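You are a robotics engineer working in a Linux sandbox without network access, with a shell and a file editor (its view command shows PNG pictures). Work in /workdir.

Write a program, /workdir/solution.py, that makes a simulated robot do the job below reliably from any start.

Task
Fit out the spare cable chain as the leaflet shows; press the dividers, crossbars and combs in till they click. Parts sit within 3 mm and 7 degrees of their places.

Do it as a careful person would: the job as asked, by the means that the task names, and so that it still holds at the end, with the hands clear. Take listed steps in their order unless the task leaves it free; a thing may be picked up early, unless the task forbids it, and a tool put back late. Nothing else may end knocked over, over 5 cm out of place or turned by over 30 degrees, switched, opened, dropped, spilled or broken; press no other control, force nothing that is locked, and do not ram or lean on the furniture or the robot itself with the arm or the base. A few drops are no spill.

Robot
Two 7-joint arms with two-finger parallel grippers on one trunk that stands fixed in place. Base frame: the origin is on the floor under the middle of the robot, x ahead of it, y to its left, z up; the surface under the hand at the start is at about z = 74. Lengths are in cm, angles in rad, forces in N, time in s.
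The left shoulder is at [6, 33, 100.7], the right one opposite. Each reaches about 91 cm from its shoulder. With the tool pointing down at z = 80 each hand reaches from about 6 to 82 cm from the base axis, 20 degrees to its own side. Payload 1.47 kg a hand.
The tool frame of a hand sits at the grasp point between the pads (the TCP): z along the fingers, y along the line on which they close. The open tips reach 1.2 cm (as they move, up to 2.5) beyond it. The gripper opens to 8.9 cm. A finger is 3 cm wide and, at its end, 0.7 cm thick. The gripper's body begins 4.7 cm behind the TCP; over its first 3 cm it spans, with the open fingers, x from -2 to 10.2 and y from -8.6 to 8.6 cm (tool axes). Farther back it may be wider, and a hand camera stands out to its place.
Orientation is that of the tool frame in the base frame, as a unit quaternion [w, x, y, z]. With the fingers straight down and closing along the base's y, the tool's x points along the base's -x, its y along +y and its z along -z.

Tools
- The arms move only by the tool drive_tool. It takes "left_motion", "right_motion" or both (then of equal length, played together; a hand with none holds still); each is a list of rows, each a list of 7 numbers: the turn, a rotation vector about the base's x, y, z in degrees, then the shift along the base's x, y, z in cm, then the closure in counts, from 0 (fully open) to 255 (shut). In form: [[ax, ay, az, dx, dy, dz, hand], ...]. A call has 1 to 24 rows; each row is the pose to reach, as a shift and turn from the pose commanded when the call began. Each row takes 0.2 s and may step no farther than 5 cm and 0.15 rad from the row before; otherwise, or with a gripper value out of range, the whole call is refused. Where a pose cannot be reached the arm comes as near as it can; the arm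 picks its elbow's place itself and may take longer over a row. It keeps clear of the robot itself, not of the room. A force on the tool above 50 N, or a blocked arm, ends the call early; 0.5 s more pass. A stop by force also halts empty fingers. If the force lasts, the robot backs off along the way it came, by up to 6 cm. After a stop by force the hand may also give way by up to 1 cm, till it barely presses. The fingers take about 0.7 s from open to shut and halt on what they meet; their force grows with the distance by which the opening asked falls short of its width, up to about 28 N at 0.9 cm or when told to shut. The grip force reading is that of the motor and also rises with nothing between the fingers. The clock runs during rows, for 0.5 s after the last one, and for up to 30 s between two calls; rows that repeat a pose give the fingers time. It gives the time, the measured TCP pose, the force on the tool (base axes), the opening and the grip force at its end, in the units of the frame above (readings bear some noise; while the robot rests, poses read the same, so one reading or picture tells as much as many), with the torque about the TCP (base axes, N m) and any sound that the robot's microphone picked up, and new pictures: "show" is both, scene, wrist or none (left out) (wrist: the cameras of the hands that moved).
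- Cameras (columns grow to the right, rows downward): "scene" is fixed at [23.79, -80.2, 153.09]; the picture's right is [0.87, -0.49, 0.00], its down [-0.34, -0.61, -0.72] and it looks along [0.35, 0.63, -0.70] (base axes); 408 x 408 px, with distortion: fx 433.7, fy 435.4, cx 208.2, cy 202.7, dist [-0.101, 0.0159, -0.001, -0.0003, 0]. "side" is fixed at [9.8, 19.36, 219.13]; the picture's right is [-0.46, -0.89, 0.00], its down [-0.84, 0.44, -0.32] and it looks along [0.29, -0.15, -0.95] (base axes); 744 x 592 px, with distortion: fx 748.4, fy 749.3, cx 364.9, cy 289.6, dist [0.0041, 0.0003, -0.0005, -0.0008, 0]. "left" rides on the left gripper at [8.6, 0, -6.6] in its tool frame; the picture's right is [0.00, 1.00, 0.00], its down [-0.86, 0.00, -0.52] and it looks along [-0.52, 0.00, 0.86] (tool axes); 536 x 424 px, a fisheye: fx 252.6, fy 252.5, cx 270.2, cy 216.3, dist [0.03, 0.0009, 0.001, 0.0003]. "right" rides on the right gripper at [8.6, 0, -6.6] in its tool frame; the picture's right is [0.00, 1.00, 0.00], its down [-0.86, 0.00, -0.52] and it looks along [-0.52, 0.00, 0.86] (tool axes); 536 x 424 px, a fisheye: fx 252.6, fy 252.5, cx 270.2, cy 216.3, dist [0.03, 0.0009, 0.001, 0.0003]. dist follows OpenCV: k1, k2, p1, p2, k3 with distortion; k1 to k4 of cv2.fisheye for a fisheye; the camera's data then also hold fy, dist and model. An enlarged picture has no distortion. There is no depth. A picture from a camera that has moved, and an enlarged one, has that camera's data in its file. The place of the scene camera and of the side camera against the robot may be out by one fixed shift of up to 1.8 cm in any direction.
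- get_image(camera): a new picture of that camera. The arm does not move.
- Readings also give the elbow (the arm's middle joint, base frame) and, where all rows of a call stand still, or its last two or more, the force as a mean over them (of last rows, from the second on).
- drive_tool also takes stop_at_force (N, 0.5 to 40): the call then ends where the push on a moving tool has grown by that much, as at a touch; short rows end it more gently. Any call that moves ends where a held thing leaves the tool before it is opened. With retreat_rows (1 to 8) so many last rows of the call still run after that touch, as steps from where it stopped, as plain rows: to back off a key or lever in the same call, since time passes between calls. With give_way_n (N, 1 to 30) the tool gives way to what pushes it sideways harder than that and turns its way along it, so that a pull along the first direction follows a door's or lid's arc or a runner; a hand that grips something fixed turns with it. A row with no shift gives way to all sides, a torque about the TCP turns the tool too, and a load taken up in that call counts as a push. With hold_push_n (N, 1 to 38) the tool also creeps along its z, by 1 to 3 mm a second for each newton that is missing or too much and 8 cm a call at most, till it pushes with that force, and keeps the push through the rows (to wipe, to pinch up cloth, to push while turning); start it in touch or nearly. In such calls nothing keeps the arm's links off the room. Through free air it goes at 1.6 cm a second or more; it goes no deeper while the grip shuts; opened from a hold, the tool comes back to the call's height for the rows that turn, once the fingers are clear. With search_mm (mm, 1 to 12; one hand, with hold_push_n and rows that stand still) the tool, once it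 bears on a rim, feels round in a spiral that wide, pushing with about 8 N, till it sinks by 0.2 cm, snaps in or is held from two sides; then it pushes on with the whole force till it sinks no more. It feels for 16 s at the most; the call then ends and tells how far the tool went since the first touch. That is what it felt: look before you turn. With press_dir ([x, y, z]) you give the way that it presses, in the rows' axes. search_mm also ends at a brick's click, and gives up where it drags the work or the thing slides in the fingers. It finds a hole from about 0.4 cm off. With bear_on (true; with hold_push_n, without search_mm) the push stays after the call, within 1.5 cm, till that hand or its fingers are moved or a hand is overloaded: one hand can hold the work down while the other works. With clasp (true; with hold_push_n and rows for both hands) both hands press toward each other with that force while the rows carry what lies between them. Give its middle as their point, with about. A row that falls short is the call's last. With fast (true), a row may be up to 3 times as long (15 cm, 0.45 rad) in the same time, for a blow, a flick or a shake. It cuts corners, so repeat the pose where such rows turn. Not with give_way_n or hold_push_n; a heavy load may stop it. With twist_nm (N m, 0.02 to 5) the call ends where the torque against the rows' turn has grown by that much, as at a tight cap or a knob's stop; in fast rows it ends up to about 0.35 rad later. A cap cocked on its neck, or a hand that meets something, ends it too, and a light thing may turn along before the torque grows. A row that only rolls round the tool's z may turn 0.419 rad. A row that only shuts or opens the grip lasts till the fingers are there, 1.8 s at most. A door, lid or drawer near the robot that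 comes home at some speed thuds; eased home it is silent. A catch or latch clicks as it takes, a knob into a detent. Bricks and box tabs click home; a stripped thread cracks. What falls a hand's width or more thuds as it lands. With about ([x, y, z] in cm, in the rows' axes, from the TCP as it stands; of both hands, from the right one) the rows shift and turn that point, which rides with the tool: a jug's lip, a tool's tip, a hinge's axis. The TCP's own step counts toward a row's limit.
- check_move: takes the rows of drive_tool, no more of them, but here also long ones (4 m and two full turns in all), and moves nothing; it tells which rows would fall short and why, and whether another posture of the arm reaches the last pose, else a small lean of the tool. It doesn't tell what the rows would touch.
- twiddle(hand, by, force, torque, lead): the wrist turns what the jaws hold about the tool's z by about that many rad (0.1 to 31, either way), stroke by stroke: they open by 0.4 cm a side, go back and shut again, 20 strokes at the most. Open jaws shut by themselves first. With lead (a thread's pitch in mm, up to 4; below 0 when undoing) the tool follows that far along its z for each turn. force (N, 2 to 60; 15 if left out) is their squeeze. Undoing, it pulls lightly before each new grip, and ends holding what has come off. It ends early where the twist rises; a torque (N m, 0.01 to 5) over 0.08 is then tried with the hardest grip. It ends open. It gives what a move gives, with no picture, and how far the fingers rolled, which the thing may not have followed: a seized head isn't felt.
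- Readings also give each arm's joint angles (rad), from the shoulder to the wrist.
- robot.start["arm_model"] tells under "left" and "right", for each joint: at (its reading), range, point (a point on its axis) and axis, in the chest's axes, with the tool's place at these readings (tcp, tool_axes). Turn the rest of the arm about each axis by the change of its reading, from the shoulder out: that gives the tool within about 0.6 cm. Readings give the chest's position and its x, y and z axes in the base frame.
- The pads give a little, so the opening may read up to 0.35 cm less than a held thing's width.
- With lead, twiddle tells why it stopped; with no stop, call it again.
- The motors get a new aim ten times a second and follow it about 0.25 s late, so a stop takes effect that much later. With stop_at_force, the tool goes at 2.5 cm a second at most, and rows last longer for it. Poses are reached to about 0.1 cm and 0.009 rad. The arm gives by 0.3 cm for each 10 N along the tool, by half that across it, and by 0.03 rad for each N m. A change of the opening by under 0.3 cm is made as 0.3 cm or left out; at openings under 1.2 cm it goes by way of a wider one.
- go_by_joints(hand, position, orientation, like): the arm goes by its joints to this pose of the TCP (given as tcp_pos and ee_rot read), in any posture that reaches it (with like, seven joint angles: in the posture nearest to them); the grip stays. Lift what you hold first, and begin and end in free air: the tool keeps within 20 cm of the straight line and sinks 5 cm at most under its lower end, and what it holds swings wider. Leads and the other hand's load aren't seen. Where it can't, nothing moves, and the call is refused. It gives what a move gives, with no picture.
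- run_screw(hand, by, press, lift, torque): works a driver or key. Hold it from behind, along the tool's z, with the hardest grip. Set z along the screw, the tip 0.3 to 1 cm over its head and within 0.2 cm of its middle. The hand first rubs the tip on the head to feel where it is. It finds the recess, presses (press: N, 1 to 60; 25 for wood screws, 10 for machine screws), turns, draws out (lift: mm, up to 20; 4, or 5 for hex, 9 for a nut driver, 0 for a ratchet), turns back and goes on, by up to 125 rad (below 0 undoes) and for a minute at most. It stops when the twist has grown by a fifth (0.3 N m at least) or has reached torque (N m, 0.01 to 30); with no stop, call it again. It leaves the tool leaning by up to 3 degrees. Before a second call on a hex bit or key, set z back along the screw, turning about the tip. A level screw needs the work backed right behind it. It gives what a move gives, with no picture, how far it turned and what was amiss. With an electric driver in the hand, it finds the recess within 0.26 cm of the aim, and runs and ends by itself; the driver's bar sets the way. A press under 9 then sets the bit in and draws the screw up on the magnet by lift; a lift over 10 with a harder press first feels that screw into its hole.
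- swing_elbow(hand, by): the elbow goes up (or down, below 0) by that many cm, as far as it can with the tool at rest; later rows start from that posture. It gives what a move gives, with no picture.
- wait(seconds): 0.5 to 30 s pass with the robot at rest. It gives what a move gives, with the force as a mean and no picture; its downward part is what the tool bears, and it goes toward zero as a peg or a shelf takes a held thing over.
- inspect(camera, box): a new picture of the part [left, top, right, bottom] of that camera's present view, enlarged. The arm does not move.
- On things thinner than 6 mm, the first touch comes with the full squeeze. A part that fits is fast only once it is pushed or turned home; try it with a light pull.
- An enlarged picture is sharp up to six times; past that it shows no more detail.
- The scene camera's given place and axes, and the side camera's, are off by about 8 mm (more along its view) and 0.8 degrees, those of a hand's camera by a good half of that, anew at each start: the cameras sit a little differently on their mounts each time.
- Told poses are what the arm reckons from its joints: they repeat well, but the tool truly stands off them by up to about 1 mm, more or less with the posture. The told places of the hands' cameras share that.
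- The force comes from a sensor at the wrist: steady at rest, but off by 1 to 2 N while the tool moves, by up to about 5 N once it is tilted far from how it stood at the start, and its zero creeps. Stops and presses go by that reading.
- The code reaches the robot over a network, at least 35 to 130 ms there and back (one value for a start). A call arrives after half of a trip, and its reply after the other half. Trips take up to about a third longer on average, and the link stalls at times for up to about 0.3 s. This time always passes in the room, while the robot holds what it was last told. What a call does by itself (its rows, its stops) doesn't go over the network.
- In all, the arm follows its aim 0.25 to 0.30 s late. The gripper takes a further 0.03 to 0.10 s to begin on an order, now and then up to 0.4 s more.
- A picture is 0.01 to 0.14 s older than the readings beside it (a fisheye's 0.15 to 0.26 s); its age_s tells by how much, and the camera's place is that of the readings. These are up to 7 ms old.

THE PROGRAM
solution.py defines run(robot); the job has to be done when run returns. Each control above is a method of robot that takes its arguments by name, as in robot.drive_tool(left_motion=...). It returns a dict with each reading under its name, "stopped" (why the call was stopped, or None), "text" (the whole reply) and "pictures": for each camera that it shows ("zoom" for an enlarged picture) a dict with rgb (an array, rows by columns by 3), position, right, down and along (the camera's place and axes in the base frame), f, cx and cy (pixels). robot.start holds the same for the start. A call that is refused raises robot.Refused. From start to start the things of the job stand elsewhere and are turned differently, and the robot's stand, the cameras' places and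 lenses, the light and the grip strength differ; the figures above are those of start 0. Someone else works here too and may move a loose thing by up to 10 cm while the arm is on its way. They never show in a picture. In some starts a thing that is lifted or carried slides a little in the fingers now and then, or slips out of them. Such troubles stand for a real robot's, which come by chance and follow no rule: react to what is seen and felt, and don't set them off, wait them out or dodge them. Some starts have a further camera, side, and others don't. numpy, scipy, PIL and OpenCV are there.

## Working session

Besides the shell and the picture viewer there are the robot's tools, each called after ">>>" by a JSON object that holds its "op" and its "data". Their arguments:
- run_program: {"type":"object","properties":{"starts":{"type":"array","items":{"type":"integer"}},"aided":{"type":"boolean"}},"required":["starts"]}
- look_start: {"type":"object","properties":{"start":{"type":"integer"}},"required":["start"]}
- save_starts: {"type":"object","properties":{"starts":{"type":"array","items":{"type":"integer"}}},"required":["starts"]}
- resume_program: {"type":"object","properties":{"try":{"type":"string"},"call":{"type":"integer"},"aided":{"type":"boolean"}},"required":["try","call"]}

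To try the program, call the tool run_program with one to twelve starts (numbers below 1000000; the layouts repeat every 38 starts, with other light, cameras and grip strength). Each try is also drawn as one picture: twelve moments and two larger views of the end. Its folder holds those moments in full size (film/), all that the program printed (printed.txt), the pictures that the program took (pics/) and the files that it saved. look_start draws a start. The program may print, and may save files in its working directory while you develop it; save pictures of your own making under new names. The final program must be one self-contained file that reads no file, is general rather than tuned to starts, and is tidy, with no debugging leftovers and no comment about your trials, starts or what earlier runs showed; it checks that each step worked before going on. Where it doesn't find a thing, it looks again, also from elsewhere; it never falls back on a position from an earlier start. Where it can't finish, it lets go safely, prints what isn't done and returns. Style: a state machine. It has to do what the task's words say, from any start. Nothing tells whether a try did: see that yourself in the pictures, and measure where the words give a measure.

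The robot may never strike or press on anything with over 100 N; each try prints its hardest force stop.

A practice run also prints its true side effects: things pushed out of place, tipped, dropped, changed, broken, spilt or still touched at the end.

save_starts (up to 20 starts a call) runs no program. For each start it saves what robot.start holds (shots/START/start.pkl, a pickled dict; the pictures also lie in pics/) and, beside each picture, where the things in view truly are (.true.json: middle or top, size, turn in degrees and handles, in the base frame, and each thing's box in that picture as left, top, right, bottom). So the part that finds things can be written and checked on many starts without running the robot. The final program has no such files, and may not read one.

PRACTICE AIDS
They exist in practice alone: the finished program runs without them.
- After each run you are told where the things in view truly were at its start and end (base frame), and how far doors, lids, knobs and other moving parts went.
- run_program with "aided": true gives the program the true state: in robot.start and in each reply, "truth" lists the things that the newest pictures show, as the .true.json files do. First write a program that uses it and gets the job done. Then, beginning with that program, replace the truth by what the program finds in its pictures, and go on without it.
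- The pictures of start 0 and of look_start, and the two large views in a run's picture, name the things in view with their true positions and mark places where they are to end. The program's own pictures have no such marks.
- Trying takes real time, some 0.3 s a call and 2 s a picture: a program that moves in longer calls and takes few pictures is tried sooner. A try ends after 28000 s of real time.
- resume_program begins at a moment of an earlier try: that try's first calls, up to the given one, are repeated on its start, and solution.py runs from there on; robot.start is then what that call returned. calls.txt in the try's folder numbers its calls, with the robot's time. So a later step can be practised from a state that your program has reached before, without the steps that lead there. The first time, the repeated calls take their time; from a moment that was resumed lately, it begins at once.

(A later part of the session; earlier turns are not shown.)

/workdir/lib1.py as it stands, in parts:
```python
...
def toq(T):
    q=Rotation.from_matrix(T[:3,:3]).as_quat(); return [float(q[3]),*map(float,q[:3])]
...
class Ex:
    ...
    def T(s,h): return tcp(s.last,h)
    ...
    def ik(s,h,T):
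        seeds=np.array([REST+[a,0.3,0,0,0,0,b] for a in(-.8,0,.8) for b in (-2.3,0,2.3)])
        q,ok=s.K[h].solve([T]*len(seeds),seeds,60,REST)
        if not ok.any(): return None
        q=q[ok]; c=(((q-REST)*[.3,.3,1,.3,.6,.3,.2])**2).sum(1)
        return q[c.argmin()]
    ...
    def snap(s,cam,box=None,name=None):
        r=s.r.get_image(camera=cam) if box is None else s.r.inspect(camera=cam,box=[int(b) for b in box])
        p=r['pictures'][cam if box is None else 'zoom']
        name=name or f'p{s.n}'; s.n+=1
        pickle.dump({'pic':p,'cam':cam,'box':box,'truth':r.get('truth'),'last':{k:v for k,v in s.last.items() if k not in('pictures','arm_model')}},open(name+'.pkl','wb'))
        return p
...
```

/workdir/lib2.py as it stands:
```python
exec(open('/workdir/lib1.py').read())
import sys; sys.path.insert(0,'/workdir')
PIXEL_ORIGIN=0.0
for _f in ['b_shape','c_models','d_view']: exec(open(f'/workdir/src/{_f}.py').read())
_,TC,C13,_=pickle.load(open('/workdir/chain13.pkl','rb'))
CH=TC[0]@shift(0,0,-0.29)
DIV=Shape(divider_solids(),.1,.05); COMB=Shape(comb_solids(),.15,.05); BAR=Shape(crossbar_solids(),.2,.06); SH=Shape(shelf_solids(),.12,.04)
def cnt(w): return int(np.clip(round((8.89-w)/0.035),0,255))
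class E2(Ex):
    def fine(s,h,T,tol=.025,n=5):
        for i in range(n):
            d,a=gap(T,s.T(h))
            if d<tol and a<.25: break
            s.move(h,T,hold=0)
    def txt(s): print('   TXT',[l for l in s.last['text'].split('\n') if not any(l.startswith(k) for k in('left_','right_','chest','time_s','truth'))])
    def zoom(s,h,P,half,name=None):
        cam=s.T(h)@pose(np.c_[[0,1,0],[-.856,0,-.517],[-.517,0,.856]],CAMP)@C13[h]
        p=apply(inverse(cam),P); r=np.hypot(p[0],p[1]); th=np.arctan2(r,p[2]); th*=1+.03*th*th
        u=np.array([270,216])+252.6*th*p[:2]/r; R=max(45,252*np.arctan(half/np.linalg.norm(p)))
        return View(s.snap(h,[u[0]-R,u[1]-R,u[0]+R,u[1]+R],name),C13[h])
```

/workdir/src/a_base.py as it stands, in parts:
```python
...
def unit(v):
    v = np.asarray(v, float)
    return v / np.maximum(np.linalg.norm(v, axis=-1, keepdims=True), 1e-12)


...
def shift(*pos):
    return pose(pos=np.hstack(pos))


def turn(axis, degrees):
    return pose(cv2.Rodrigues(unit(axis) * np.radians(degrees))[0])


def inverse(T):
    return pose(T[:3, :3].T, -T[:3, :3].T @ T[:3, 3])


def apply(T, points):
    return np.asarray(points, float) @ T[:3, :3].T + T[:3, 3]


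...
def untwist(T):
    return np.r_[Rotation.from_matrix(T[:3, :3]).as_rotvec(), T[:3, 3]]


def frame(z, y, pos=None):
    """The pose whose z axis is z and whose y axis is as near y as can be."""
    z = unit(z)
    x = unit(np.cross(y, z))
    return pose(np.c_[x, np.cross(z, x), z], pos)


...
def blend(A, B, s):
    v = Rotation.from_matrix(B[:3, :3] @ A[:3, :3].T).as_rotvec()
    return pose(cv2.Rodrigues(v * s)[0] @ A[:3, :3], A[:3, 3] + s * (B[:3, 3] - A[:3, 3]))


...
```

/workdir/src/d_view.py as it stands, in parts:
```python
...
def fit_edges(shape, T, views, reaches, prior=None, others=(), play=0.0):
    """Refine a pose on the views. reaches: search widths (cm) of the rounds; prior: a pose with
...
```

```bash
cd /workdir && grep -h '^t[01]' runs/009*/printed.txt runs/01*/printed.txt; cat runs/009*/printed.txt | cut -c1-200
```

```text
t0 1798304632.3970942
t1 1798304645.973337
t0 1798304633.3760889
t1 1798304647.5876744
t0 1798304632.8079906
t1 1798304646.0803368
t0 1798304632.3970942
go right [56. -6. 88.] err [0.08 0.16] q [ 0.44  0.41  0.07  1.76 -0.03  0.98  0.52] dq [ 0.  0. -0. -0.  0.  0.  0.] None 1.0 4.1
[0 0 0] cmd [0. 0. 0.] pos [ 0.2 -0.2 -0.3] err [ 0.2 -0.2 -0.3] rot [-0.11 -0.    0.11] [ 438  414   66 1754  -33  977  517]
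[0 0 0] cmd [0. 0. 0.] pos [ 0.2 -0.2 -0.3] err [ 0.2 -0.2 -0.3] rot [-0.11 -0.    0.11] [ 438  414   66 1754  -33  977  517]
[0 0 0] cmd [0. 0. 0.] pos [ 0.2 -0.2 -0.3] err [ 0.2 -0.2 -0.3] rot [-0.11 -0.    0.11] [ 438  414   66 1754  -33  977  517]
[0.02 0.   0.  ] cmd [0.2 0.  0. ] pos [ 0.2 -0.2 -0.3] err [ 0.  -0.2 -0.3] rot [-0.11 -0.    0.11] [ 438  414   66 1754  -33  977  517]
[0.02 0.   0.  ] cmd [0.4 0.  0. ] pos [ 0.2 -0.2 -0.3] err [-0.2 -0.2 -0.3] rot [-0.11 -0.    0.11] [ 438  414   66 1754  -33  977  517]
[0.02 0.   0.  ] cmd [0.6 0.  0. ] pos [ 0.2 -0.2 -0.3] err [-0.4 -0.2 -0.3] rot [-0.11 -0.    0.11] [ 438  414   66 1754  -33  977  517]
[0.02 0.   0.  ] cmd [0.8 0.  0. ] pos [ 0.2 -0.2 -0.3] err [-0.6 -0.2 -0.3] rot [-0.11 -0.    0.11] [ 438  414   66 1754  -33  977  517]
[0.02 0.   0.  ] cmd [1. 0. 0.] pos [ 1.6  0.2 -0.1] err [ 0.6  0.2 -0.1] rot [-0.11 -0.    0.11] [ 438  417   66 1747  -35  981  515]
[0.02 0.   0.  ] cmd [1.2 0.  0. ] pos [ 1.5  0.2 -0.2] err [ 0.3  0.2 -0.2] rot [-0.11 -0.    0.11] [ 438  417   66 1747  -35  979  515]
[-0.02 -0.   -0.  ] cmd [1. 0. 0.] pos [ 1.5  0.2 -0.1] err [ 0.5  0.2 -0.1] rot [-0.11 -0.    0.11] [ 438  417   66 1747  -35  979  515]
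[-0.02 -0.   -0.  ] cmd [0.8 0.  0. ] pos [ 1.5  0.2 -0.1] err [ 0.7  0.2 -0.1] rot [-0.11 -0.    0.11] [ 438  417   66 1747  -35  979  515]
[-0.02 -0.   -0.  ] cmd [0.6 0.  0. ] pos [ 0.5  0.7 -0.4] err [-0.1  0.7 -0.4] rot [-0.11 -0.    0.11] [ 438  415   66 1751  -35  979  517]
[-0.02 -0.   -0.  ] cmd [0.4 0.  0. ] pos [ 0.6  0.6 -0.3] err [ 0.2  0.6 -0.3] rot [-0.11 -0.    0.11] [ 438  415   66 1749  -35  979  517]
[-0.02 -0.   -0.  ] cmd [0.2 0.  0. ] pos [ 0.1 -0.5 -0.2] err [-0.1 -0.5 -0.2] rot [-0.11 -0.    0.11] [ 438  414   66 1754  -33  977  517]
[-0.02 -0.   -0.  ] cmd [0. 0. 0.] pos [ 0.1 -0.4 -0.1] err [ 0.1 -0.4 -0.1] rot [-0.11 -0.    0.11] [ 438  414   66 1754  -33  977  517]
[0.   0.02 0.  ] cmd [0.  0.2 0. ] pos [ 0.1 -0.4 -0.2] err [ 0.1 -0.6 -0.2] rot [-0.11 -0.    0.11] [ 438  414   66 1754  -33  977  517]
[0.   0.02 0.  ] cmd [0.  0.4 0. ] pos [ 0.1 -0.4 -0.1] err [ 0.1 -0.8 -0.1] rot [-0.11 -0.    0.11] [ 438  414   66 1754  -33  977  517]
[0.   0.02 0.  ] cmd [0.  0.6 0. ] pos [ 0.5  0.6 -0.2] err [ 0.5  0.  -0.2] rot [-0.11 -0.    0.11] [ 438  415   66 1749  -35  979  517]
[0.   0.02 0.  ] cmd [0.  0.8 0. ] pos [ 0.5  0.5 -0.3] err [ 0.5 -0.3 -0.3] rot [-0.11 -0.    0.11] [ 438  415   66 1749  -35  979  517]
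[0.   0.02 0.  ] cmd [0. 1. 0.] pos [-0.3  1.3 -0.3] err [-0.3  0.3 -0.3] rot [-0.11 -0.    0.11] [ 440  414   66 1752  -35  977  518]
[0.   0.02 0.  ] cmd [0.  1.2 0. ] pos [-0.2  1.1 -0.3] err [-0.2 -0.1 -0.3] rot [-0.11 -0.    0.11] [ 440  414   66 1752  -35  977  518]
[-0.   -0.02 -0.  ] cmd [0. 1. 0.] pos [-0.2  1.1 -0.3] err [-0.2  0.1 -0.3] rot [-0.11 -0.    0.11] [ 440  414   66 1752  -35  977  518]
[-0.   -0.02 -0.  ] cmd [0.  0.8 0. ] pos [-0.2  1.1 -0.3] err [-0.2  0.3 -0.3] rot [-0.11 -0.    0.11] [ 440  414   66 1752  -35  977  518]
[-0.   -0.02 -0.  ] cmd [0.  0.6 0. ] pos [-0.2  1.1 -0.3] err [-0.2  0.5 -0.3] rot [-0.11 -0.    0.11] [ 440  414   66 1752  -35  977  518]
[-0.   -0.02 -0.  ] cmd [0.  0.4 0. ] pos [-0.2  1.1 -0.3] err [-0.2  0.7 -0.3] rot [-0.11 -0.    0.11] [ 440  414   66 1752  -35  977  518]
[-0.   -0.02 -0.  ] cmd [0.  0.2 0. ] pos [-0.1 -0.1 -0.6] err [-0.1 -0.3 -0.6] rot [-0.11  0.11  0.11] [ 438  414   66 1752  -35  979  517]
[-0.   -0.02 -0.  ] cmd [0. 0. 0.] pos [-0.1 -0.2 -0.3] err [-0.1 -0.2 -0.3] rot [-0.11 -0.    0.11] [ 438  412   66 1754  -35  977  517]
[0.   0.   0.02] cmd [0.  0.  0.2] pos [-0.1 -0.1 -0.4] err [-0.1 -0.1 -0.6] rot [-0.11 -0.    0.11] [ 438  412   66 1754  -35  977  517]
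[0.   0.   0.02] cmd [0.  0.  0.4] pos [-0.1 -0.1 -0.4] err [-0.1 -0.1 -0.8] rot [-0.11 -0.    0.11] [ 438  412   66 1754  -33  977  517]
[0.   0.   0.02] cmd [0.  0.  0.6] pos [ 0.2 -0.3  0.9] err [ 0.2 -0.3  0.3] rot [-0.11 -0.    0.11] [ 438  412   66 1752  -33  981  517]
[0.   0.   0.02] cmd [0.  0.  0.8] pos [ 0.2 -0.2  0.8] err [ 0.2 -0.2  0. ] rot [-0.11 -0.    0.11] [ 438  412   66 1752  -33  981  517]
[0.   0.   0.02] cmd [0. 0. 1.] pos [ 0.2 -0.3  0.8] err [ 0.2 -0.3 -0.2] rot [-0.11 -0.    0.11] [ 438  412   66 1752  -33  981  517]
[0.   0.   0.02] cmd [0.  0.  1.2] pos [ 0.2 -0.2  0.8] err [ 0.2 -0.2 -0.4] rot [-0.11 -0.    0.11] [ 438  412   66 1752  -33  981  517]
[-0.   -0.   -0.02] cmd [0. 0. 1.] pos [ 0.2 -0.3  0.8] err [ 0.2 -0.3 -0.2] rot [-0.11 -0.    0.11] [ 438  412   66 1752  -33  981  517]
[-0.   -0.   -0.02] cmd [0.  0.  0.8] pos [ 0.2 -0.2  0.8] err [ 0.2 -0.2  0. ] rot [-0.11 -0.    0.11] [ 438  412   66 1752  -33  981  517]
[-0.   -0.   -0.02] cmd [0.  0.  0.6] pos [ 0.2 -0.3  0.8] err [ 0.2 -0.3  0.2] rot [-0.11 -0.    0.11] [ 438  412   66 1752  -33  981  517]
[-0.   -0.   -0.02] cmd [0.  0.  0.4] pos [ 0.2 -0.2  0.8] err [ 0.2 -0.2  0.4] rot [-0.11 -0.    0.11] [ 438  412   66 1752  -33  981  517]
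[-0.   -0.   -0.02] cmd [0.  0.  0.2] pos [ 0.1 -0.1 -0.5] err [ 0.1 -0.1 -0.7] rot [-0.11 -0.    0.11] [ 438  412   66 1754  -35  977  517]
[-0.   -0.   -0.02] cmd [0. 0. 0.] pos [ 0.2 -0.1 -0.2] err [ 0.2 -0.1 -0.2] rot [-0.11 -0.    0.11] [ 438  414   66 1752  -35  979  517]
[0. 0. 1.] cmd [ 0.  0. 10.] pos [ 0.1 -0.2 10. ] err [ 0.1 -0.2  0. ] rot [-0.11 -0.    0.11] [ 436  400   68 1742  -33 1002  515]
[-0. -0. -1.] cmd [0. 0. 0.] pos [-0.1  0.  -0.6] err [-0.1  0.  -0.6] rot [-0.11  0.11  0.11] [ 438  414   66 1754  -35  977  517]
[0. 0. 1.] cmd [ 0.  0. 10.] pos [ 0.3  0.6 10.4] err [0.3 0.6 0.4] rot [-0.11 -0.    0.11] [ 438  401   68 1740  -33 1002  517]
[-0. -0. -1.] cmd [0. 0. 0.] pos [ 0.  -0.3  0.5] err [ 0.  -0.3  0.5] rot [-0.11  0.11  0.11] [ 436  412   68 1752  -35  979  517]
[0. 0. 1.] cmd [ 0.  0. 10.] pos [-0.1 -0.5 10.7] err [-0.1 -0.5  0.7] rot [-0.11 -0.    0.11] [ 436  398   68 1742  -33 1002  515]
[-0. -0. -1.] cmd [0. 0. 0.] pos [ 0.1 -0.1 -0.4] err [ 0.1 -0.1 -0.4] rot [-0.11  0.11  0.11] [ 436  414   68 1752  -35  979  517]
[-0.  -0.  -0.2] cmd [ 0.  0. -2.] pos [ 0.1  0.1 -2.1] err [ 0.1  0.1 -0.1] rot [-0.11 -0.    0.11] [ 436  415   68 1754  -35  974  517]
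[-0.  -0.  -0.2] cmd [ 0.  0. -4.] pos [ 0.2  0.1 -4.3] err [ 0.2  0.1 -0.3] rot [-0.11 -0.    0.11] [ 436  419   68 1756  -35  969  517]
[-0.  -0.  -0.2] cmd [ 0.  0. -6.] pos [ 0.4  0.2 -5.9] err [0.4 0.2 0.1] rot [-0.11 -0.    0.11] [ 436  422   68 1758  -35  965  517]
[-0.  -0.  -0.2] cmd [ 0.  0. -8.] pos [ 0.2 -0.7 -8.3] err [ 0.2 -0.7 -0.3] rot [-0.11  0.11  0.11] [ 436  422   66 1763  -35  960  517]
[-0.  -0.  -0.2] cmd [  0.   0. -10.] pos [ -0.5   0.1 -10.2] err [-0.5  0.1 -0.2] rot [-0.11 -0.    0.11] [ 438  424   68 1766  -37  953  518]
[-0.  -0.  -0.2] cmd [  0.   0. -12.] pos [ -0.4   0.1 -12. ] err [-0.4  0.1  0. ] rot [-0.11 -0.    0.11] [ 438  428   68 1768  -37  949  518]
[-0.  -0.  -0.2] cmd [  0.   0. -14.] pos [ -0.2   0.1 -14.3] err [-0.2  0.1 -0.3] rot [-0.11  0.11  0.11] [ 438  431   68 1770  -37  944  518]
[-0.  -0.  -0.2] cmd [  0.   0. -16.] pos [ -0.1   0.3 -16.7] err [-0.1  0.3 -0.7] rot [-0.11  0.11  0.11] [ 438  435   66 1770  -37  939  518]
t1 1798304645.973337
t0 1798304633.3760889
go right [56. -6. 88.] err [0.05 0.26] q [ 0.44  0.41  0.07  1.76 -0.03  0.98  0.52] dq [ 0.03 -0.   -0.04  0.01  0.02 -0.01 -0.01] None 1.1 4.3
[0 0 0] cmd [0. 0. 0.] pos [ 0.2 -0.3 -0.1] err [ 0.2 -0.3 -0.1] rot [ 0.11 -0.23  0.11] [ 469  408   30 1759  -14  970  503]
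[0 0 0] cmd [0. 0. 0.] pos [ 0.1 -0.3 -0.1] err [ 0.1 -0.3 -0.1] rot [ 0.11 -0.23  0.11] [ 469  408   30 1759  -14  970  503]
[0 0 0] cmd [0. 0. 0.] pos [ 0.2 -0.3 -0.1] err [ 0.2 -0.3 -0.1] rot [ 0.11 -0.23  0.11] [ 469  408   30 1759  -14  970  503]
[0.02 0.   0.  ] cmd [0.2 0.  0. ] pos [ 0.2 -0.3 -0.1] err [ 0.  -0.3 -0.1] rot [ 0.11 -0.23  0.11] [ 469  408   30 1759  -14  970  503]
[0.02 0.   0.  ] cmd [0.4 0.  0. ] pos [ 0.2 -0.3 -0.1] err [-0.2 -0.3 -0.1] rot [ 0.11 -0.23  0.11] [ 469  408   30 1759  -14  970  503]
[0.02 0.   0.  ] cmd [0.6 0.  0. ] pos [ 0.2 -0.3 -0.1] err [-0.4 -0.3 -0.1] rot [ 0.11 -0.23  0.11] [ 469  408   30 1759  -14  970  503]
[0.02 0.   0.  ] cmd [0.8 0.  0. ] pos [ 0.9  0.2 -0.2] err [ 0.1  0.2 -0.2] rot [ 0.11 -0.23  0.11] [ 469  412   30 1756  -14  972  504]
[0.02 0.   0.  ] cmd [1. 0. 0.] pos [ 0.9  0.3 -0.1] err [-0.1  0.3 -0.1] rot [ 0.11 -0.23  0.11] [ 469  412   30 1756  -14  970  504]
[0.02 0.   0.  ] cmd [1.2 0.  0. ] pos [ 0.9  0.2 -0.1] err [-0.3  0.2 -0.1] rot [ 0.11 -0.23  0.11] [ 469  412   30 1756  -14  970  504]
[-0.02 -0.   -0.  ] cmd [1. 0. 0.] pos [ 0.9  0.2 -0.1] err [-0.1  0.2 -0.1] rot [ 0.11 -0.23  0.11] [ 469  412   30 1756  -14  970  504]
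[-0.02 -0.   -0.  ] cmd [0.8 0.  0. ] pos [ 0.9  0.2 -0.1] err [ 0.1  0.2 -0.1] rot [ 0.11 -0.23  0.11] [ 469  412   30 1756  -14  970  504]
[-0.02 -0.   -0.  ] cmd [0.6 0.  0. ] pos [ 0.9  0.2 -0.1] err [ 0.3  0.2 -0.1] rot [ 0.11 -0.23  0.11] [ 469  412   30 1756  -14  970  504]
[-0.02 -0.   -0.  ] cmd [0.4 0.  0. ] pos [ 0.2 -0.3  0. ] err [-0.2 -0.3  0. ] rot [ 0.11 -0.23  0.11] [ 469  408   30 1759  -14  969  503]
[-0.02 -0.   -0.  ] cmd [0.2 0.  0. ] pos [ 0.1 -0.3  0. ] err [-0.1 -0.3  0. ] rot [ 0.11 -0.23  0.11] [ 469  408   30 1759  -14  970  503]
[-0.02 -0.   -0.  ] cmd [0. 0. 0.] pos [ 0.1 -0.3  0. ] err [ 0.1 -0.3  0. ] rot [ 0.11 -0.23  0.11] [ 469  408   30 1759  -14  970  503]
[0.   0.02 0.  ] cmd [0.  0.2 0. ] pos [ 0.1 -0.3  0. ] err [ 0.1 -0.5  0. ] rot [ 0.11 -0.23  0.11] [ 469  408   30 1759  -14  970  503]
[0.   0.02 0.  ] cmd [0.  0.4 0. ] pos [ 0.1 -0.3  0. ] err [ 0.1 -0.7  0. ] rot [ 0.11 -0.23  0.11] [ 469  408   30 1759  -14  970  503]
[0.   0.02 0.  ] cmd [0.  0.6 0. ] pos [-0.6  0.8  0. ] err [-0.6  0.2  0. ] rot [ 0.11 -0.23  0.11] [ 471  408   30 1761  -16  969  506]
[0.   0.02 0.  ] cmd [0.  0.8 0. ] pos [-0.5  0.7  0. ] err [-0.5 -0.1  0. ] rot [ 0.11 -0.23  0.11] [ 471  408   30 1761  -14  969  506]
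[0.   0.02 0.  ] cmd [0. 1. 0.] pos [-0.5  0.7  0. ] err [-0.5 -0.3  0. ] rot [ 0.11 -0.23  0.11] [ 471  408   30 1761  -14  969  506]
[0.   0.02 0.  ] cmd [0.  1.2 0. ] pos [ 0.3  1.2 -0.3] err [ 0.3  0.  -0.3] rot [ 0.11 -0.23  0.11] [ 471  412   30 1756  -16  972  506]
[-0.   -0.02 -0.  ] cmd [0. 1. 0.] pos [ 0.3  1.2 -0.2] err [ 0.3  0.2 -0.2] rot [ 0.11 -0.23  0.11] [ 471  412   30 1756  -16  970  506]
[-0.   -0.02 -0.  ] cmd [0.  0.8 0. ] pos [ 0.3  1.2 -0.2] err [ 0.3  0.4 -0.2] rot [ 0.11 -0.23  0.11] [ 471  412   30 1756  -16  970  506]
[-0.   -0.02 -0.  ] cmd [0.  0.6 0. ] pos [-0.3  0.6 -0.1] err [-0.3  0.  -0.1] rot [ 0.11 -0.23  0.11] [ 471  408   30 1761  -14  969  506]
[-0.   -0.02 -0.  ] cmd [0.  0.4 0. ] pos [-0.3  0.6 -0.1] err [-0.3  0.2 -0.1] rot [ 0.11 -0.23  0.11] [ 471  408   30 1761  -16  969  506]
[-0.   -0.02 -0.  ] cmd [0.  0.2 0. ] pos [ 0.2 -0.1 -0.1] err [ 0.2 -0.3 -0.1] rot [ 0.11 -0.23  0.  ] [ 469  408   30 1759  -14  970  504]
[-0.   -0.02 -0.  ] cmd [0. 0. 0.] pos [ 0.1  0.  -0.2] err [ 0.1  0.  -0.2] rot [ 0.11 -0.23  0.11] [ 469  408   30 1759  -14  970  504]
[0.   0.   0.02] cmd [0.  0.  0.2] pos [ 0.1  0.  -0.1] err [ 0.1  0.  -0.3] rot [ 0.11 -0.23  0.11] [ 469  408   30 1759  -14  970  504]
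[0.   0.   0.02] cmd [0.  0.  0.4] pos [ 0.1  0.  -0.2] err [ 0.1  0.  -0.6] rot [ 0.11 -0.23  0.11] [ 469  408   30 1759  -14  970  504]
[0.   0.   0.02] cmd [0.  0.  0.6] pos [-0.1  0.   0.9] err [-0.1  0.   0.3] rot [ 0.11 -0.23  0.11] [ 469  407   30 1759  -14  972  504]
[0.   0.   0.02] cmd [0.  0.  0.8] pos [-0.1 -0.1  0.7] err [-0.1 -0.1 -0.1] rot [ 0.11 -0.23  0.11] [ 469  407   30 1759  -14  972  504]
[0.   0.   0.02] cmd [0. 0. 1.] pos [-0.1 -0.1  0.7] err [-0.1 -0.1 -0.3] rot [ 0.11 -0.23  0.11] [ 469  407   30 1759  -14  972  504]
[0.   0.   0.02] cmd [0.  0.  1.2] pos [-0.1 -0.1  0.7] err [-0.1 -0.1 -0.5] rot [ 0.11 -0.23  0.11] [ 469  407   30 1759  -14  972  504]
[-0.   -0.   -0.02] cmd [0. 0. 1.] pos [-0.1 -0.1  0.7] err [-0.1 -0.1 -0.3] rot [ 0.11 -0.23  0.11] [ 469  407   30 1759  -14  972  504]
[-0.   -0.   -0.02] cmd [0.  0.  0.8] pos [-0.1 -0.1  0.7] err [-0.1 -0.1 -0.1] rot [ 0.11 -0.23  0.11] [ 469  407   30 1759  -14  972  504]
[-0.   -0.   -0.02] cmd [0.  0.  0.6] pos [-0.1 -0.1  0.7] err [-0.1 -0.1  0.1] rot [ 0.11 -0.23  0.11] [ 469  407   30 1759  -14  972  504]
[-0.   -0.   -0.02] cmd [0.  0.  0.4] pos [-0.1 -0.1  0.7] err [-0.1 -0.1  0.3] rot [ 0.11 -0.23  0.11] [ 469  407   30 1759  -14  972  504]
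[-0.   -0.   -0.02] cmd [0.  0.  0.2] pos [ 0.   0.1 -0.1] err [ 0.   0.1 -0.3] rot [ 0.11 -0.23  0.11] [ 469  408   30 1759  -14  969  504]
[-0.   -0.   -0.02] cmd [0. 0. 0.] pos [ 0.   0.  -0.1] err [ 0.   0.  -0.1] rot [ 0.11 -0.23  0.11] [ 469  408   30 1759  -14  970  504]
[0. 0. 1.] cmd [ 0.  0. 10.] pos [-0.1  0.   9.8] err [-0.1  0.  -0.2] rot [ 0.11 -0.23  0.11] [ 469  396   30 1749  -14  993  503]
[-0. -0. -1.] cmd [0. 0. 0.] pos [-0.1 -0.2 -0.2] err [-0.1 -0.2 -0.2] rot [ 0.11 -0.23  0.11] [ 469  408   30 1759  -16  970  504]
[0. 0. 1.] cmd [ 0.  0. 10.] pos [-0.4 -0.2  9.9] err [-0.4 -0.2 -0.1] rot [ 0.11 -0.23  0.11] [ 468  394   31 1751  -14  993  504]
[-0. -0. -1.] cmd [0. 0. 0.] pos [-0.1 -0.1 -0.2] err [-0.1 -0.1 -0.2] rot [ 0.11 -0.23  0.11] [ 468  408   31 1759  -16  970  504]
[0. 0. 1.] cmd [ 0.  0. 10.] pos [-0.3  0.  10.1] err [-0.3  0.   0.1] rot [ 0.11 -0.23  0.11] [ 468  394   31 1749  -14  993  504]
[-0. -0. -1.] cmd [0. 0. 0.] pos [ 0.2  0.2 -0.2] err [ 0.2  0.2 -0.2] rot [ 0.11 -0.23  0.11] [ 468  410   31 1759  -16  970  504]
[-0.  -0.  -0.2] cmd [ 0.  0. -2.] pos [ 0.2  0.3 -2.2] err [ 0.2  0.3 -0.2] rot [ 0.11 -0.23  0.11] [ 468  412   31 1761  -16  965  504]
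[-0.  -0.  -0.2] cmd [ 0.  0. -4.] pos [ 0.1  0.2 -4. ] err [0.1 0.2 0. ] rot [ 0.11 -0.23  0.11] [ 468  415   31 1763  -16  962  504]
[-0.  -0.  -0.2] cmd [ 0.  0. -6.] pos [ 0.2  0.3 -6.3] err [ 0.2  0.3 -0.3] rot [ 0.11 -0.23  0.11] [ 468  417   31 1765  -16  956  504]
[-0.  -0.  -0.2] cmd [ 0.  0. -8.] pos [-0.5 -0.1 -8. ] err [-0.5 -0.1  0. ] rot [ 0.11 -0.23  0.11] [ 468  417   31 1772  -16  949  504]
[-0.  -0.  -0.2] cmd [  0.   0. -10.] pos [ -0.5  -0.1 -10.1] err [-0.5 -0.1 -0.1] rot [ 0.11 -0.23  0.11] [ 468  421   31 1772  -16  946  504]
[-0.  -0.  -0.2] cmd [  0.   0. -12.] pos [ -0.1   0.1 -12.2] err [-0.1  0.1 -0.2] rot [ 0.11 -0.23  0.11] [ 468  424   31 1773  -16  941  506]
[-0.  -0.  -0.2] cmd [  0.   0. -14.] pos [ -0.1   0.1 -14.2] err [-0.1  0.1 -0.2] rot [ 0.11 -0.23  0.11] [ 468  428   31 1775  -17  935  506]
[-0.  -0.  -0.2] cmd [  0.   0. -16.] pos [  0.    0.2 -16.4] err [ 0.   0.2 -0.4] rot [ 0.11 -0.23  0.11] [ 468  431   31 1777  -17  932  506]
t1 1798304647.5876744
t0 1798304632.8079906
go right [56. -6. 88.] err [0.05 0.28] q [ 0.44  0.41  0.07  1.76 -0.03  0.98  0.52] dq [ 0.01 -0.   -0.01  0.    0.01 -0.   -0.01] None 1.0 4.1
[0 0 0] cmd [0. 0. 0.] pos [ 0.1 -0.2  0. ] err [ 0.1 -0.2  0. ] rot [ 0.23 -0.11  0.  ] [ 447  408   54 1759  -24  970  511]
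[0 0 0] cmd [0. 0. 0.] pos [ 0.1 -0.2  0. ] err [ 0.1 -0.2  0. ] rot [ 0.23 -0.11  0.  ] [ 447  408   54 1759  -24  970  511]
[0 0 0] cmd [0. 0. 0.] pos [ 0.1 -0.1  0. ] err [ 0.1 -0.1  0. ] rot [ 0.23 -0.11  0.  ] [ 447  410   54 1759  -24  970  511]
[0.02 0.   0.  ] cmd [0.2 0.  0. ] pos [ 0.1 -0.2  0. ] err [-0.1 -0.2  0. ] rot [ 0.23 -0.11  0.  ] [ 447  410   54 1759  -24  970  511]
[0.02 0.   0.  ] cmd [0.4 0.  0. ] pos [ 0.1 -0.1  0. ] err [-0.3 -0.1  0. ] rot [ 0.23 -0.11  0.  ] [ 447  410   54 1759  -24  970  511]
[0.02 0.   0.  ] cmd [0.6 0.  0. ] pos [0.7 0.1 0.1] err [0.1 0.1 0.1] rot [ 0.23 -0.11  0.  ] [ 447  412   54 1756  -24  972  511]
[0.02 0.   0.  ] cmd [0.8 0.  0. ] pos [ 1.   0.2 -0.1] err [ 0.2  0.2 -0.1] rot [ 0.23 -0.11  0.  ] [ 447  412   54 1754  -24  972  511]
[0.02 0.   0.  ] cmd [1. 0. 0.] pos [1.  0.2 0. ] err [-0.   0.2  0. ] rot [ 0.23 -0.11  0.  ] [ 447  412   54 1754  -24  972  511]
[0.02 0.   0.  ] cmd [1.2 0.  0. ] pos [1.  0.2 0. ] err [-0.2  0.2  0. ] rot [ 0.23 -0.11  0.  ] [ 447  412   54 1754  -24  972  511]
[-0.02 -0.   -0.  ] cmd [1. 0. 0.] pos [ 1.   0.2 -0.1] err [-0.   0.2 -0.1] rot [ 0.23 -0.11  0.  ] [ 447  412   54 1754  -24  972  511]
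[-0.02 -0.   -0.  ] cmd [0.8 0.  0. ] pos [ 1.   0.2 -0.1] err [ 0.2  0.2 -0.1] rot [ 0.23 -0.11  0.  ] [ 447  412   54 1754  -24  972  511]
[-0.02 -0.   -0.  ] cmd [0.6 0.  0. ] pos [1.  0.2 0. ] err [0.4 0.2 0. ] rot [ 0.23 -0.11  0.  ] [ 447  412   54 1754  -24  972  511]
[-0.02 -0.   -0.  ] cmd [0.4 0.  0. ] pos [ 1.   0.2 -0.1] err [ 0.6  0.2 -0.1] rot [ 0.23 -0.11  0.  ] [ 447  412   54 1754  -24  972  511]
[-0.02 -0.   -0.  ] cmd [0.2 0.  0. ] pos [ 0.1 -0.1  0. ] err [-0.1 -0.1  0. ] rot [ 0.23 -0.11  0.  ] [ 447  408   54 1759  -24  970  511]
[-0.02 -0.   -0.  ] cmd [0. 0. 0.] pos [ 0.1 -0.1 -0.1] err [ 0.1 -0.1 -0.1] rot [ 0.23 -0.11  0.  ] [ 447  410   54 1759  -24  970  511]
[0.   0.02 0.  ] cmd [0.  0.2 0. ] pos [ 0.1 -0.1 -0.1] err [ 0.1 -0.3 -0.1] rot [ 0.23 -0.11  0.  ] [ 447  410   54 1759  -24  970  511]
[0.   0.02 0.  ] cmd [0.  0.4 0. ] pos [ 0.1 -0.1 -0.1] err [ 0.1 -0.5 -0.1] rot [ 0.23 -0.11  0.  ] [ 447  410   54 1759  -24  970  511]
[0.   0.02 0.  ] cmd [0.  0.6 0. ] pos [-0.5  1.  -0.1] err [-0.5  0.4 -0.1] rot [ 0.23 -0.11  0.  ] [ 449  410   56 1758  -24  972  513]
[0.   0.02 0.  ] cmd [0.  0.8 0. ] pos [-0.5  0.9 -0.2] err [-0.5  0.1 -0.2] rot [ 0.23 -0.11  0.  ] [ 449  410   56 1758  -24  972  513]
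[0.   0.02 0.  ] cmd [0. 1. 0.] pos [-0.5  0.9 -0.2] err [-0.5 -0.1 -0.2] rot [ 0.23 -0.11  0.  ] [ 449  410   56 1758  -24  972  513]
[0.   0.02 0.  ] cmd [0.  1.2 0. ] pos [-0.5  0.9 -0.2] err [-0.5 -0.3 -0.2] rot [ 0.23 -0.11  0.  ] [ 449  410   56 1758  -24  972  513]
[-0.   -0.02 -0.  ] cmd [0. 1. 0.] pos [-0.5  0.9 -0.2] err [-0.5 -0.1 -0.2] rot [ 0.23 -0.11  0.  ] [ 449  410   56 1758  -24  972  513]
[-0.   -0.02 -0.  ] cmd [0.  0.8 0. ] pos [-0.5  0.9 -0.2] err [-0.5  0.1 -0.2] rot [ 0.23 -0.11  0.  ] [ 449  410   56 1758  -24  972  513]
[-0.   -0.02 -0.  ] cmd [0.  0.6 0. ] pos [-0.5  0.9 -0.2] err [-0.5  0.3 -0.2] rot [ 0.23 -0.11  0.  ] [ 449  410   56 1758  -24  972  513]
[-0.   -0.02 -0.  ] cmd [0.  0.4 0. ] pos [-0.5  0.9 -0.2] err [-0.5  0.5 -0.2] rot [ 0.23 -0.11  0.  ] [ 449  410   56 1758  -24  972  513]
[-0.   -0.02 -0.  ] cmd [0.  0.2 0. ] pos [ 0.  -0.2 -0.1] err [ 0.  -0.4 -0.1] rot [ 0.23 -0.11 -0.11] [ 447  410   54 1759  -24  970  511]
[-0.   -0.02 -0.  ] cmd [0. 0. 0.] pos [ 0.  -0.1 -0.1] err [ 0.  -0.1 -0.1] rot [ 0.23 -0.11  0.  ] [ 447  410   54 1759  -24  970  511]
[0.   0.   0.02] cmd [0.  0.  0.2] pos [ 0.  -0.1 -0.1] err [ 0.  -0.1 -0.3] rot [ 0.23 -0.11  0.  ] [ 447  410   56 1759  -24  970  511]
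[0.   0.   0.02] cmd [0.  0.  0.4] pos [ 0.  -0.1 -0.1] err [ 0.  -0.1 -0.5] rot [ 0.23 -0.11  0.  ] [ 447  410   54 1759  -24  970  511]
[0.   0.   0.02] cmd [0.  0.  0.6] pos [-0.1 -0.1  0.9] err [-0.1 -0.1  0.3] rot [ 0.23 -0.11  0.  ] [ 447  408   56 1758  -24  974  511]
[0.   0.   0.02] cmd [0.  0.  0.8] pos [ 0.  -0.1  0.8] err [ 0.  -0.1  0. ] rot [ 0.23 -0.11  0.  ] [ 447  408   56 1758  -24  974  511]
[0.   0.   0.02] cmd [0. 0. 1.] pos [-0.1 -0.1  0.8] err [-0.1 -0.1 -0.2] rot [ 0.23 -0.11  0.  ] [ 447  408   56 1758  -24  974  511]
[0.   0.   0.02] cmd [0.  0.  1.2] pos [-0.1 -0.1  0.8] err [-0.1 -0.1 -0.4] rot [ 0.23 -0.11  0.  ] [ 447  408   56 1758  -24  974  511]
[-0.   -0.   -0.02] cmd [0. 0. 1.] pos [-0.1 -0.1  0.8] err [-0.1 -0.1 -0.2] rot [ 0.23 -0.11  0.  ] [ 447  408   56 1758  -24  974  511]
[-0.   -0.   -0.02] cmd [0.  0.  0.8] pos [-0.1 -0.1  0.8] err [-0.1 -0.1  0. ] rot [ 0.23 -0.11  0.  ] [ 447  408   56 1758  -24  974  511]
[-0.   -0.   -0.02] cmd [0.  0.  0.6] pos [-0.1 -0.1  0.8] err [-0.1 -0.1  0.2] rot [ 0.23 -0.11  0.  ] [ 447  408   56 1758  -24  974  511]
[-0.   -0.   -0.02] cmd [0.  0.  0.4] pos [-0.1 -0.1  0.8] err [-0.1 -0.1  0.4] rot [ 0.23 -0.11  0.  ] [ 447  408   56 1758  -24  974  511]
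[-0.   -0.   -0.02] cmd [0.  0.  0.2] pos [-0.1 -0.3  0. ] err [-0.1 -0.3 -0.2] rot [ 0.23 -0.11  0.  ] [ 447  410   56 1759  -24  970  511]
[-0.   -0.   -0.02] cmd [0. 0. 0.] pos [-0.1 -0.3  0.1] err [-0.1 -0.3  0.1] rot [ 0.23 -0.11  0.  ] [ 447  410   56 1759  -24  970  511]
[0. 0. 1.] cmd [ 0.  0. 10.] pos [ 0.3 -0.1 10.2] err [ 0.3 -0.1  0.2] rot [ 0.23 -0.11  0.  ] [ 445  398   56 1745  -23  995  510]
[-0. -0. -1.] cmd [0. 0. 0.] pos [-0.2  0.1  0.3] err [-0.2  0.1  0.3] rot [ 0.23 -0.11  0.  ] [ 447  410   56 1758  -24  972  511]
[0. 0. 1.] cmd [ 0.  0. 10.] pos [ 0.2 -0.2  9.8] err [ 0.2 -0.2 -0.2] rot [ 0.23 -0.11  0.  ] [ 445  396   56 1747  -23  995  511]
[-0. -0. -1.] cmd [0. 0. 0.] pos [0.1 0.4 0. ] err [0.1 0.4 0. ] rot [ 0.23 -0.11  0.  ] [ 447  410   56 1758  -24  972  511]
[0. 0. 1.] cmd [ 0.  0. 10.] pos [-0.6  0.1  9.8] err [-0.6  0.1 -0.2] rot [ 0.23 -0.11  0.  ] [ 445  396   58 1749  -23  995  511]
[-0. -0. -1.] cmd [0. 0. 0.] pos [ 0.   0.4 -0.3] err [ 0.   0.4 -0.3] rot [ 0.23 -0.11  0.  ] [ 445  410   56 1758  -24  970  511]
[-0.  -0.  -0.2] cmd [ 0.  0. -2.] pos [-0.2  0.3 -2.3] err [-0.2  0.3 -0.3] rot [ 0.23 -0.11  0.  ] [ 445  412   56 1761  -24  967  513]
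[-0.  -0.  -0.2] cmd [ 0.  0. -4.] pos [ 0.   0.1 -3.9] err [0.  0.1 0.1] rot [ 0.23 -0.11  0.  ] [ 445  415   56 1763  -24  962  513]
[-0.  -0.  -0.2] cmd [ 0.  0. -6.] pos [-0.3  0.3 -6.2] err [-0.3  0.3 -0.2] rot [ 0.23 -0.11  0.  ] [ 445  417   56 1765  -26  956  513]
[-0.  -0.  -0.2] cmd [ 0.  0. -8.] pos [-0.2  0.4 -8.4] err [-0.2  0.4 -0.4] rot [ 0.23 -0.11  0.  ] [ 447  421   56 1766  -26  953  513]
[-0.  -0.  -0.2] cmd [  0.   0. -10.] pos [  0.6  -0.3 -10.1] err [ 0.6 -0.3 -0.1] rot [ 0.23 -0.11  0.  ] [ 445  424   56 1768  -26  948  511]
[-0.  -0.  -0.2] cmd [  0.   0. -12.] pos [  0.3   0.6 -12.4] err [ 0.3  0.6 -0.4] rot [ 0.23 -0.11  0.  ] [ 447  428   56 1770  -26  942  513]
[-0.  -0.  -0.2] cmd [  0.   0. -14.] pos [ -0.3   0.4 -14.3] err [-0.3  0.4 -0.3] rot [ 0.23 -0.11  0.  ] [ 447  428   56 1775  -26  937  513]
[-0.  -0.  -0.2] cmd [  0.   0. -16.] pos [ -0.1   0.3 -16.5] err [-0.1  0.3 -0.5] rot [ 0.23 -0.11  0.  ] [ 447  433   56 1775  -26  934  513]
t1 1798304646.0803368grep: runs/01*/printed.txt: No such file or directory
```

```bash
cd /workdir && cat >> lib2.py <<'EOF'
LOG=open('log.txt','w')
def log(*a): print(*a,file=LOG,flush=True)
class E3(E2):
    def __init__(s,r):
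        super().__init__(r); s.aim={h:s.T(h) for h in HANDS}
    def go(s,h,T):
        q=s.ik(h,T)
        if q is None: raise Exception('no ik %s'%T)
        s.last=s.r.go_by_joints(hand=h,position=T[:3,3].tolist(),orientation=toq(T),like=q.tolist()); s.aim[h]=T
        log('go',h,T[:3,3],'err',np.array(gap(T,s.T(h))),'q',s.q(h),s.last['stopped'])
    def move(s,h,T,grip=None,step=4.0,hold=0,ref=None,**kw):
        T0=s.aim[h]
        if grip is not None: s.grip[h]=grip
        d=T[:3,3]-T0[:3,3]; rv=Rotation.from_matrix(T[:3,:3]@T0[:3,:3].T).as_rotvec()
        n=max(1,int(np.ceil(max(np.linalg.norm(d)/step,np.linalg.norm(rv)/0.14))))
        rows=[[*map(float,np.degrees(rv)*min(1,k/n)),*map(float,d*min(1,k/n)),s.grip[h]] for k in range(1,n+1+hold)]
        s.last=l=s.r.drive_tool(**{h+'_motion':rows},show='none',**kw)
        s.aim[h]=T
        if l['stopped']: s.aim[h]=blend(T0,T,(s.T(h)[:3,3]-T0[:3,3])@d/max(d@d,1e-9))
        e=(s.T(h)[:3,3]-(T if ref is None else ref)[:3,3])*10
        log('mv',h,'err',e,'F',l[h+'_force'],'w',l[h+'_width'],kw,(l['stopped'] or '')[:60],[t for t in l['text'].split('\n') if not any(t.startswith(k) for k in('left','right','chest','time_s','truth','stopped'))])
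        return l
    def jaws(s,h,g):
        s.grip[h]=g; s.last=l=s.r.drive_tool(**{h+'_motion':[[0,0,0,0,0,0,g]]*2},show='none')
        log('jaws',h,g,'w',l[h+'_width'],'gf',l[h+'_grip_force'],'F',l['left_force'],l['right_force'],l['stopped'],[t for t in l['text'].split('\n') if t.startswith('heard')])
    def held(s,h,sh,G,half,name):
        P=s.T(h)@inverse(G); v=s.zoom(h,P[:3,3],half,name); f=fit_edges(sh,P,[v],[.4,.3,.2,.1,.05,.03]); G2=inverse(f.T)@s.T(h)
        t=untwist(inverse(P)@f.T); log('held',name,np.degrees(t[:3]),t[3:]*10,'%.2f'%f.score); return G2
EOF
cat > solution.py <<'EOF'
exec(open('/workdir/lib2.py').read())
def divider(x,h,r,pos,yaw,slot,tag,mode):
    P=shift(*pos,74.43)@turn(Z,yaw)@turn(X,97)
    ax=unit(P[:3,2]*[1,1,0])
    A=frame(-Z,P[:3,0],P[:3,3]-ax*1.9); A[2,3]=74.15+2.5
    if A[:3,0]@ax>0: A=A@turn(Z,180)
    GA=inverse(P)@A
    x.go(h,shift(0,0,8)@A); x.jaws(h,cnt(4.0))
    x.move(h,A); x.jaws(h,255)
    x.move(h,shift(0,0,10)@A)
    GA2=x.held(h,DIV,GA,3.5,tag+'A')
    sg=1 if h=='left' else -1
    HA=frame([0,-sg,-1],X,[40,0,86])
    if HA[2,0]>0: HA=HA@turn(Z,180)
    x.go(h,HA)
    Pp=x.T(h)@inverse(GA2)
    GB=shift(0,0,0.3+2.5)@turn(Z,90)@DOWN
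    if (Pp@GB)[2,0]>0: GB=GB@turn(Z,180)
    x.go(r,Pp@GB@shift(0,0,-7)); x.jaws(r,cnt(4.0)); x.move(r,Pp@GB@shift(0,0,-3))
    v=x.zoom(r,Pp[:3,3],3.5,tag+'seen'); f=fit_edges(DIV,Pp,[v],[.4,.3,.2,.1,.05,.03]); log('seen',untwist(inverse(Pp)@f.T)*10,f.score)
    Pp=f.T
    x.move(r,Pp@GB); x.jaws(r,255)
    x.snap('scene',[150,60,330,240],tag+'sc')
    x.jaws(h,cnt(4.2)); x.move(h,x.aim[h]@shift(0,0,-6))
    GB2=x.held(r,DIV,GB,3.5,tag+'B')
    x.go(h,shift(35,40*sg,100)@turn(Z,180)@DOWN)
    S=CH@shift(*slot,1.15+1.6)@turn(Z,90)
    if (S@GB)[0,0]<0: S=S@turn(Z,180)
    W=S@GB2
    x.go(r,shift(0,0,9)@W); x.move(r,shift(0,0,1.2)@W)
    x.zoom(r,apply(S,[0,0,-1]),4,tag+'over')
    x.move(r,shift(0,0,-.6)@W,step=.12,stop_at_force=3,ref=W)
    x.zoom(r,apply(S,[0,0,-1]),4,tag+'t')
    if mode==0:
        for F in (8,12,16,20,25,30):
            x.move(r,shift(0,0,-2.0)@W,step=.12,stop_at_force=F,ref=W)
            if 'heard' in x.last['text']: break
    else:
        for F in (8,12,16,20,25,30):
            x.move(r,x.aim[r],hold=9,hold_push_n=F,ref=W)
            if 'heard' in x.last['text']: break
    x.zoom(r,apply(S,[0,0,-1]),4,tag+'p')
    x.jaws(r,cnt(3.6))
    x.move(r,shift(0,0,4)@x.aim[r],ref=W); x.zoom(r,S[:3,3],4,tag+'in')
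    x.move(r,shift(0,0,6)@x.aim[r],ref=W)
def run(robot):
    x=E3(robot)
    divider(x,'left','right',(44,4.2),-150,(-1.8,-6.2),'a',0)
    divider(x,'right','left',(30.6,-17.1),-103,(1.8,-6.2),'b',1)
EOF
```

```text
(no output)
```

>>> {"op": "run_program", "data": {"starts": [13], "aided": true}}

```text
start 13: the program ran to its end; ended at 98 s after 68 calls; force stops 0; side effects: none; picture: runs/010_start13/film.png
truly, at the start (base frame, cm): chain shelf middle [69.3, -28.0, 76.1], turned -95.0 degrees; chain shelf middle [68.7, -34.6, 76.1], turned -95.0 degrees; chain divider middle [44.0, 4.2, 74.4], turned -150.0 degrees; chain divider middle [30.6, -17.1, 74.4], turned -103.0 degrees; chain divider middle [77.3, -5.5, 74.4], turned -3.0 degrees; chain divider middle [59.9, -48.2, 74.4], turned 62.0 degrees; chain crossbar middle [34.1, 25.8, 74.7], turned 72.0 degrees; chain crossbar middle [45.8, 31.1, 74.7], turned 179.0 degrees; chain crossbar middle [58.1, 41.7, 74.7], turned 57.0 degrees; chain crossbar middle [77.7, 25.0, 74.7], turned 96.0 degrees; chain crossbar middle [62.4, 25.7, 74.7], turned -83.0 degrees; tie comb middle [72.9, 15.6, 74.6], turned -87.0 degrees; tie comb middle [70.6, -16.9, 74.6], turned 67.0 degrees; divider holder middle [62.2, -30.7, 74.9], turned -95.0 degrees; comb holder middle [71.0, 0.0, 74.8], turned -90.0 degrees
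truly, at the end (base frame, cm): chain shelf middle [69.3, -28.0, 76.1], turned -95.0 degrees; chain shelf middle [68.7, -34.6, 76.1], turned -95.0 degrees; chain divider middle [58.1, -6.1, 75.6], turned 91.0 degrees; chain divider middle [59.2, -6.4, 77.9], turned 91.0 degrees; chain divider middle [77.3, -5.5, 74.4], turned -3.0 degrees; chain divider middle [59.9, -48.2, 74.4], turned 62.0 degrees; chain crossbar middle [34.1, 25.8, 74.7], turned 72.0 degrees; chain crossbar middle [45.8, 31.1, 74.7], turned 179.0 degrees; chain crossbar middle [58.1, 41.7, 74.7], turned 57.0 degrees; chain crossbar middle [77.7, 25.0, 74.7], turned 96.0 degrees; chain crossbar middle [62.4, 25.7, 74.7], turned -83.0 degrees; tie comb middle [72.9, 15.6, 74.6], turned -87.0 degrees; tie comb middle [70.6, -16.9, 74.6], turned 67.0 degrees; comb holder middle [71.0, 0.0, 74.8], turned -90.0 degrees; divider holder middle [62.2, -30.7, 74.9], turned -95.0 degrees; cable chain leaflet middle [91.1, -0.8, 87.3], turned -88.0 degrees
```

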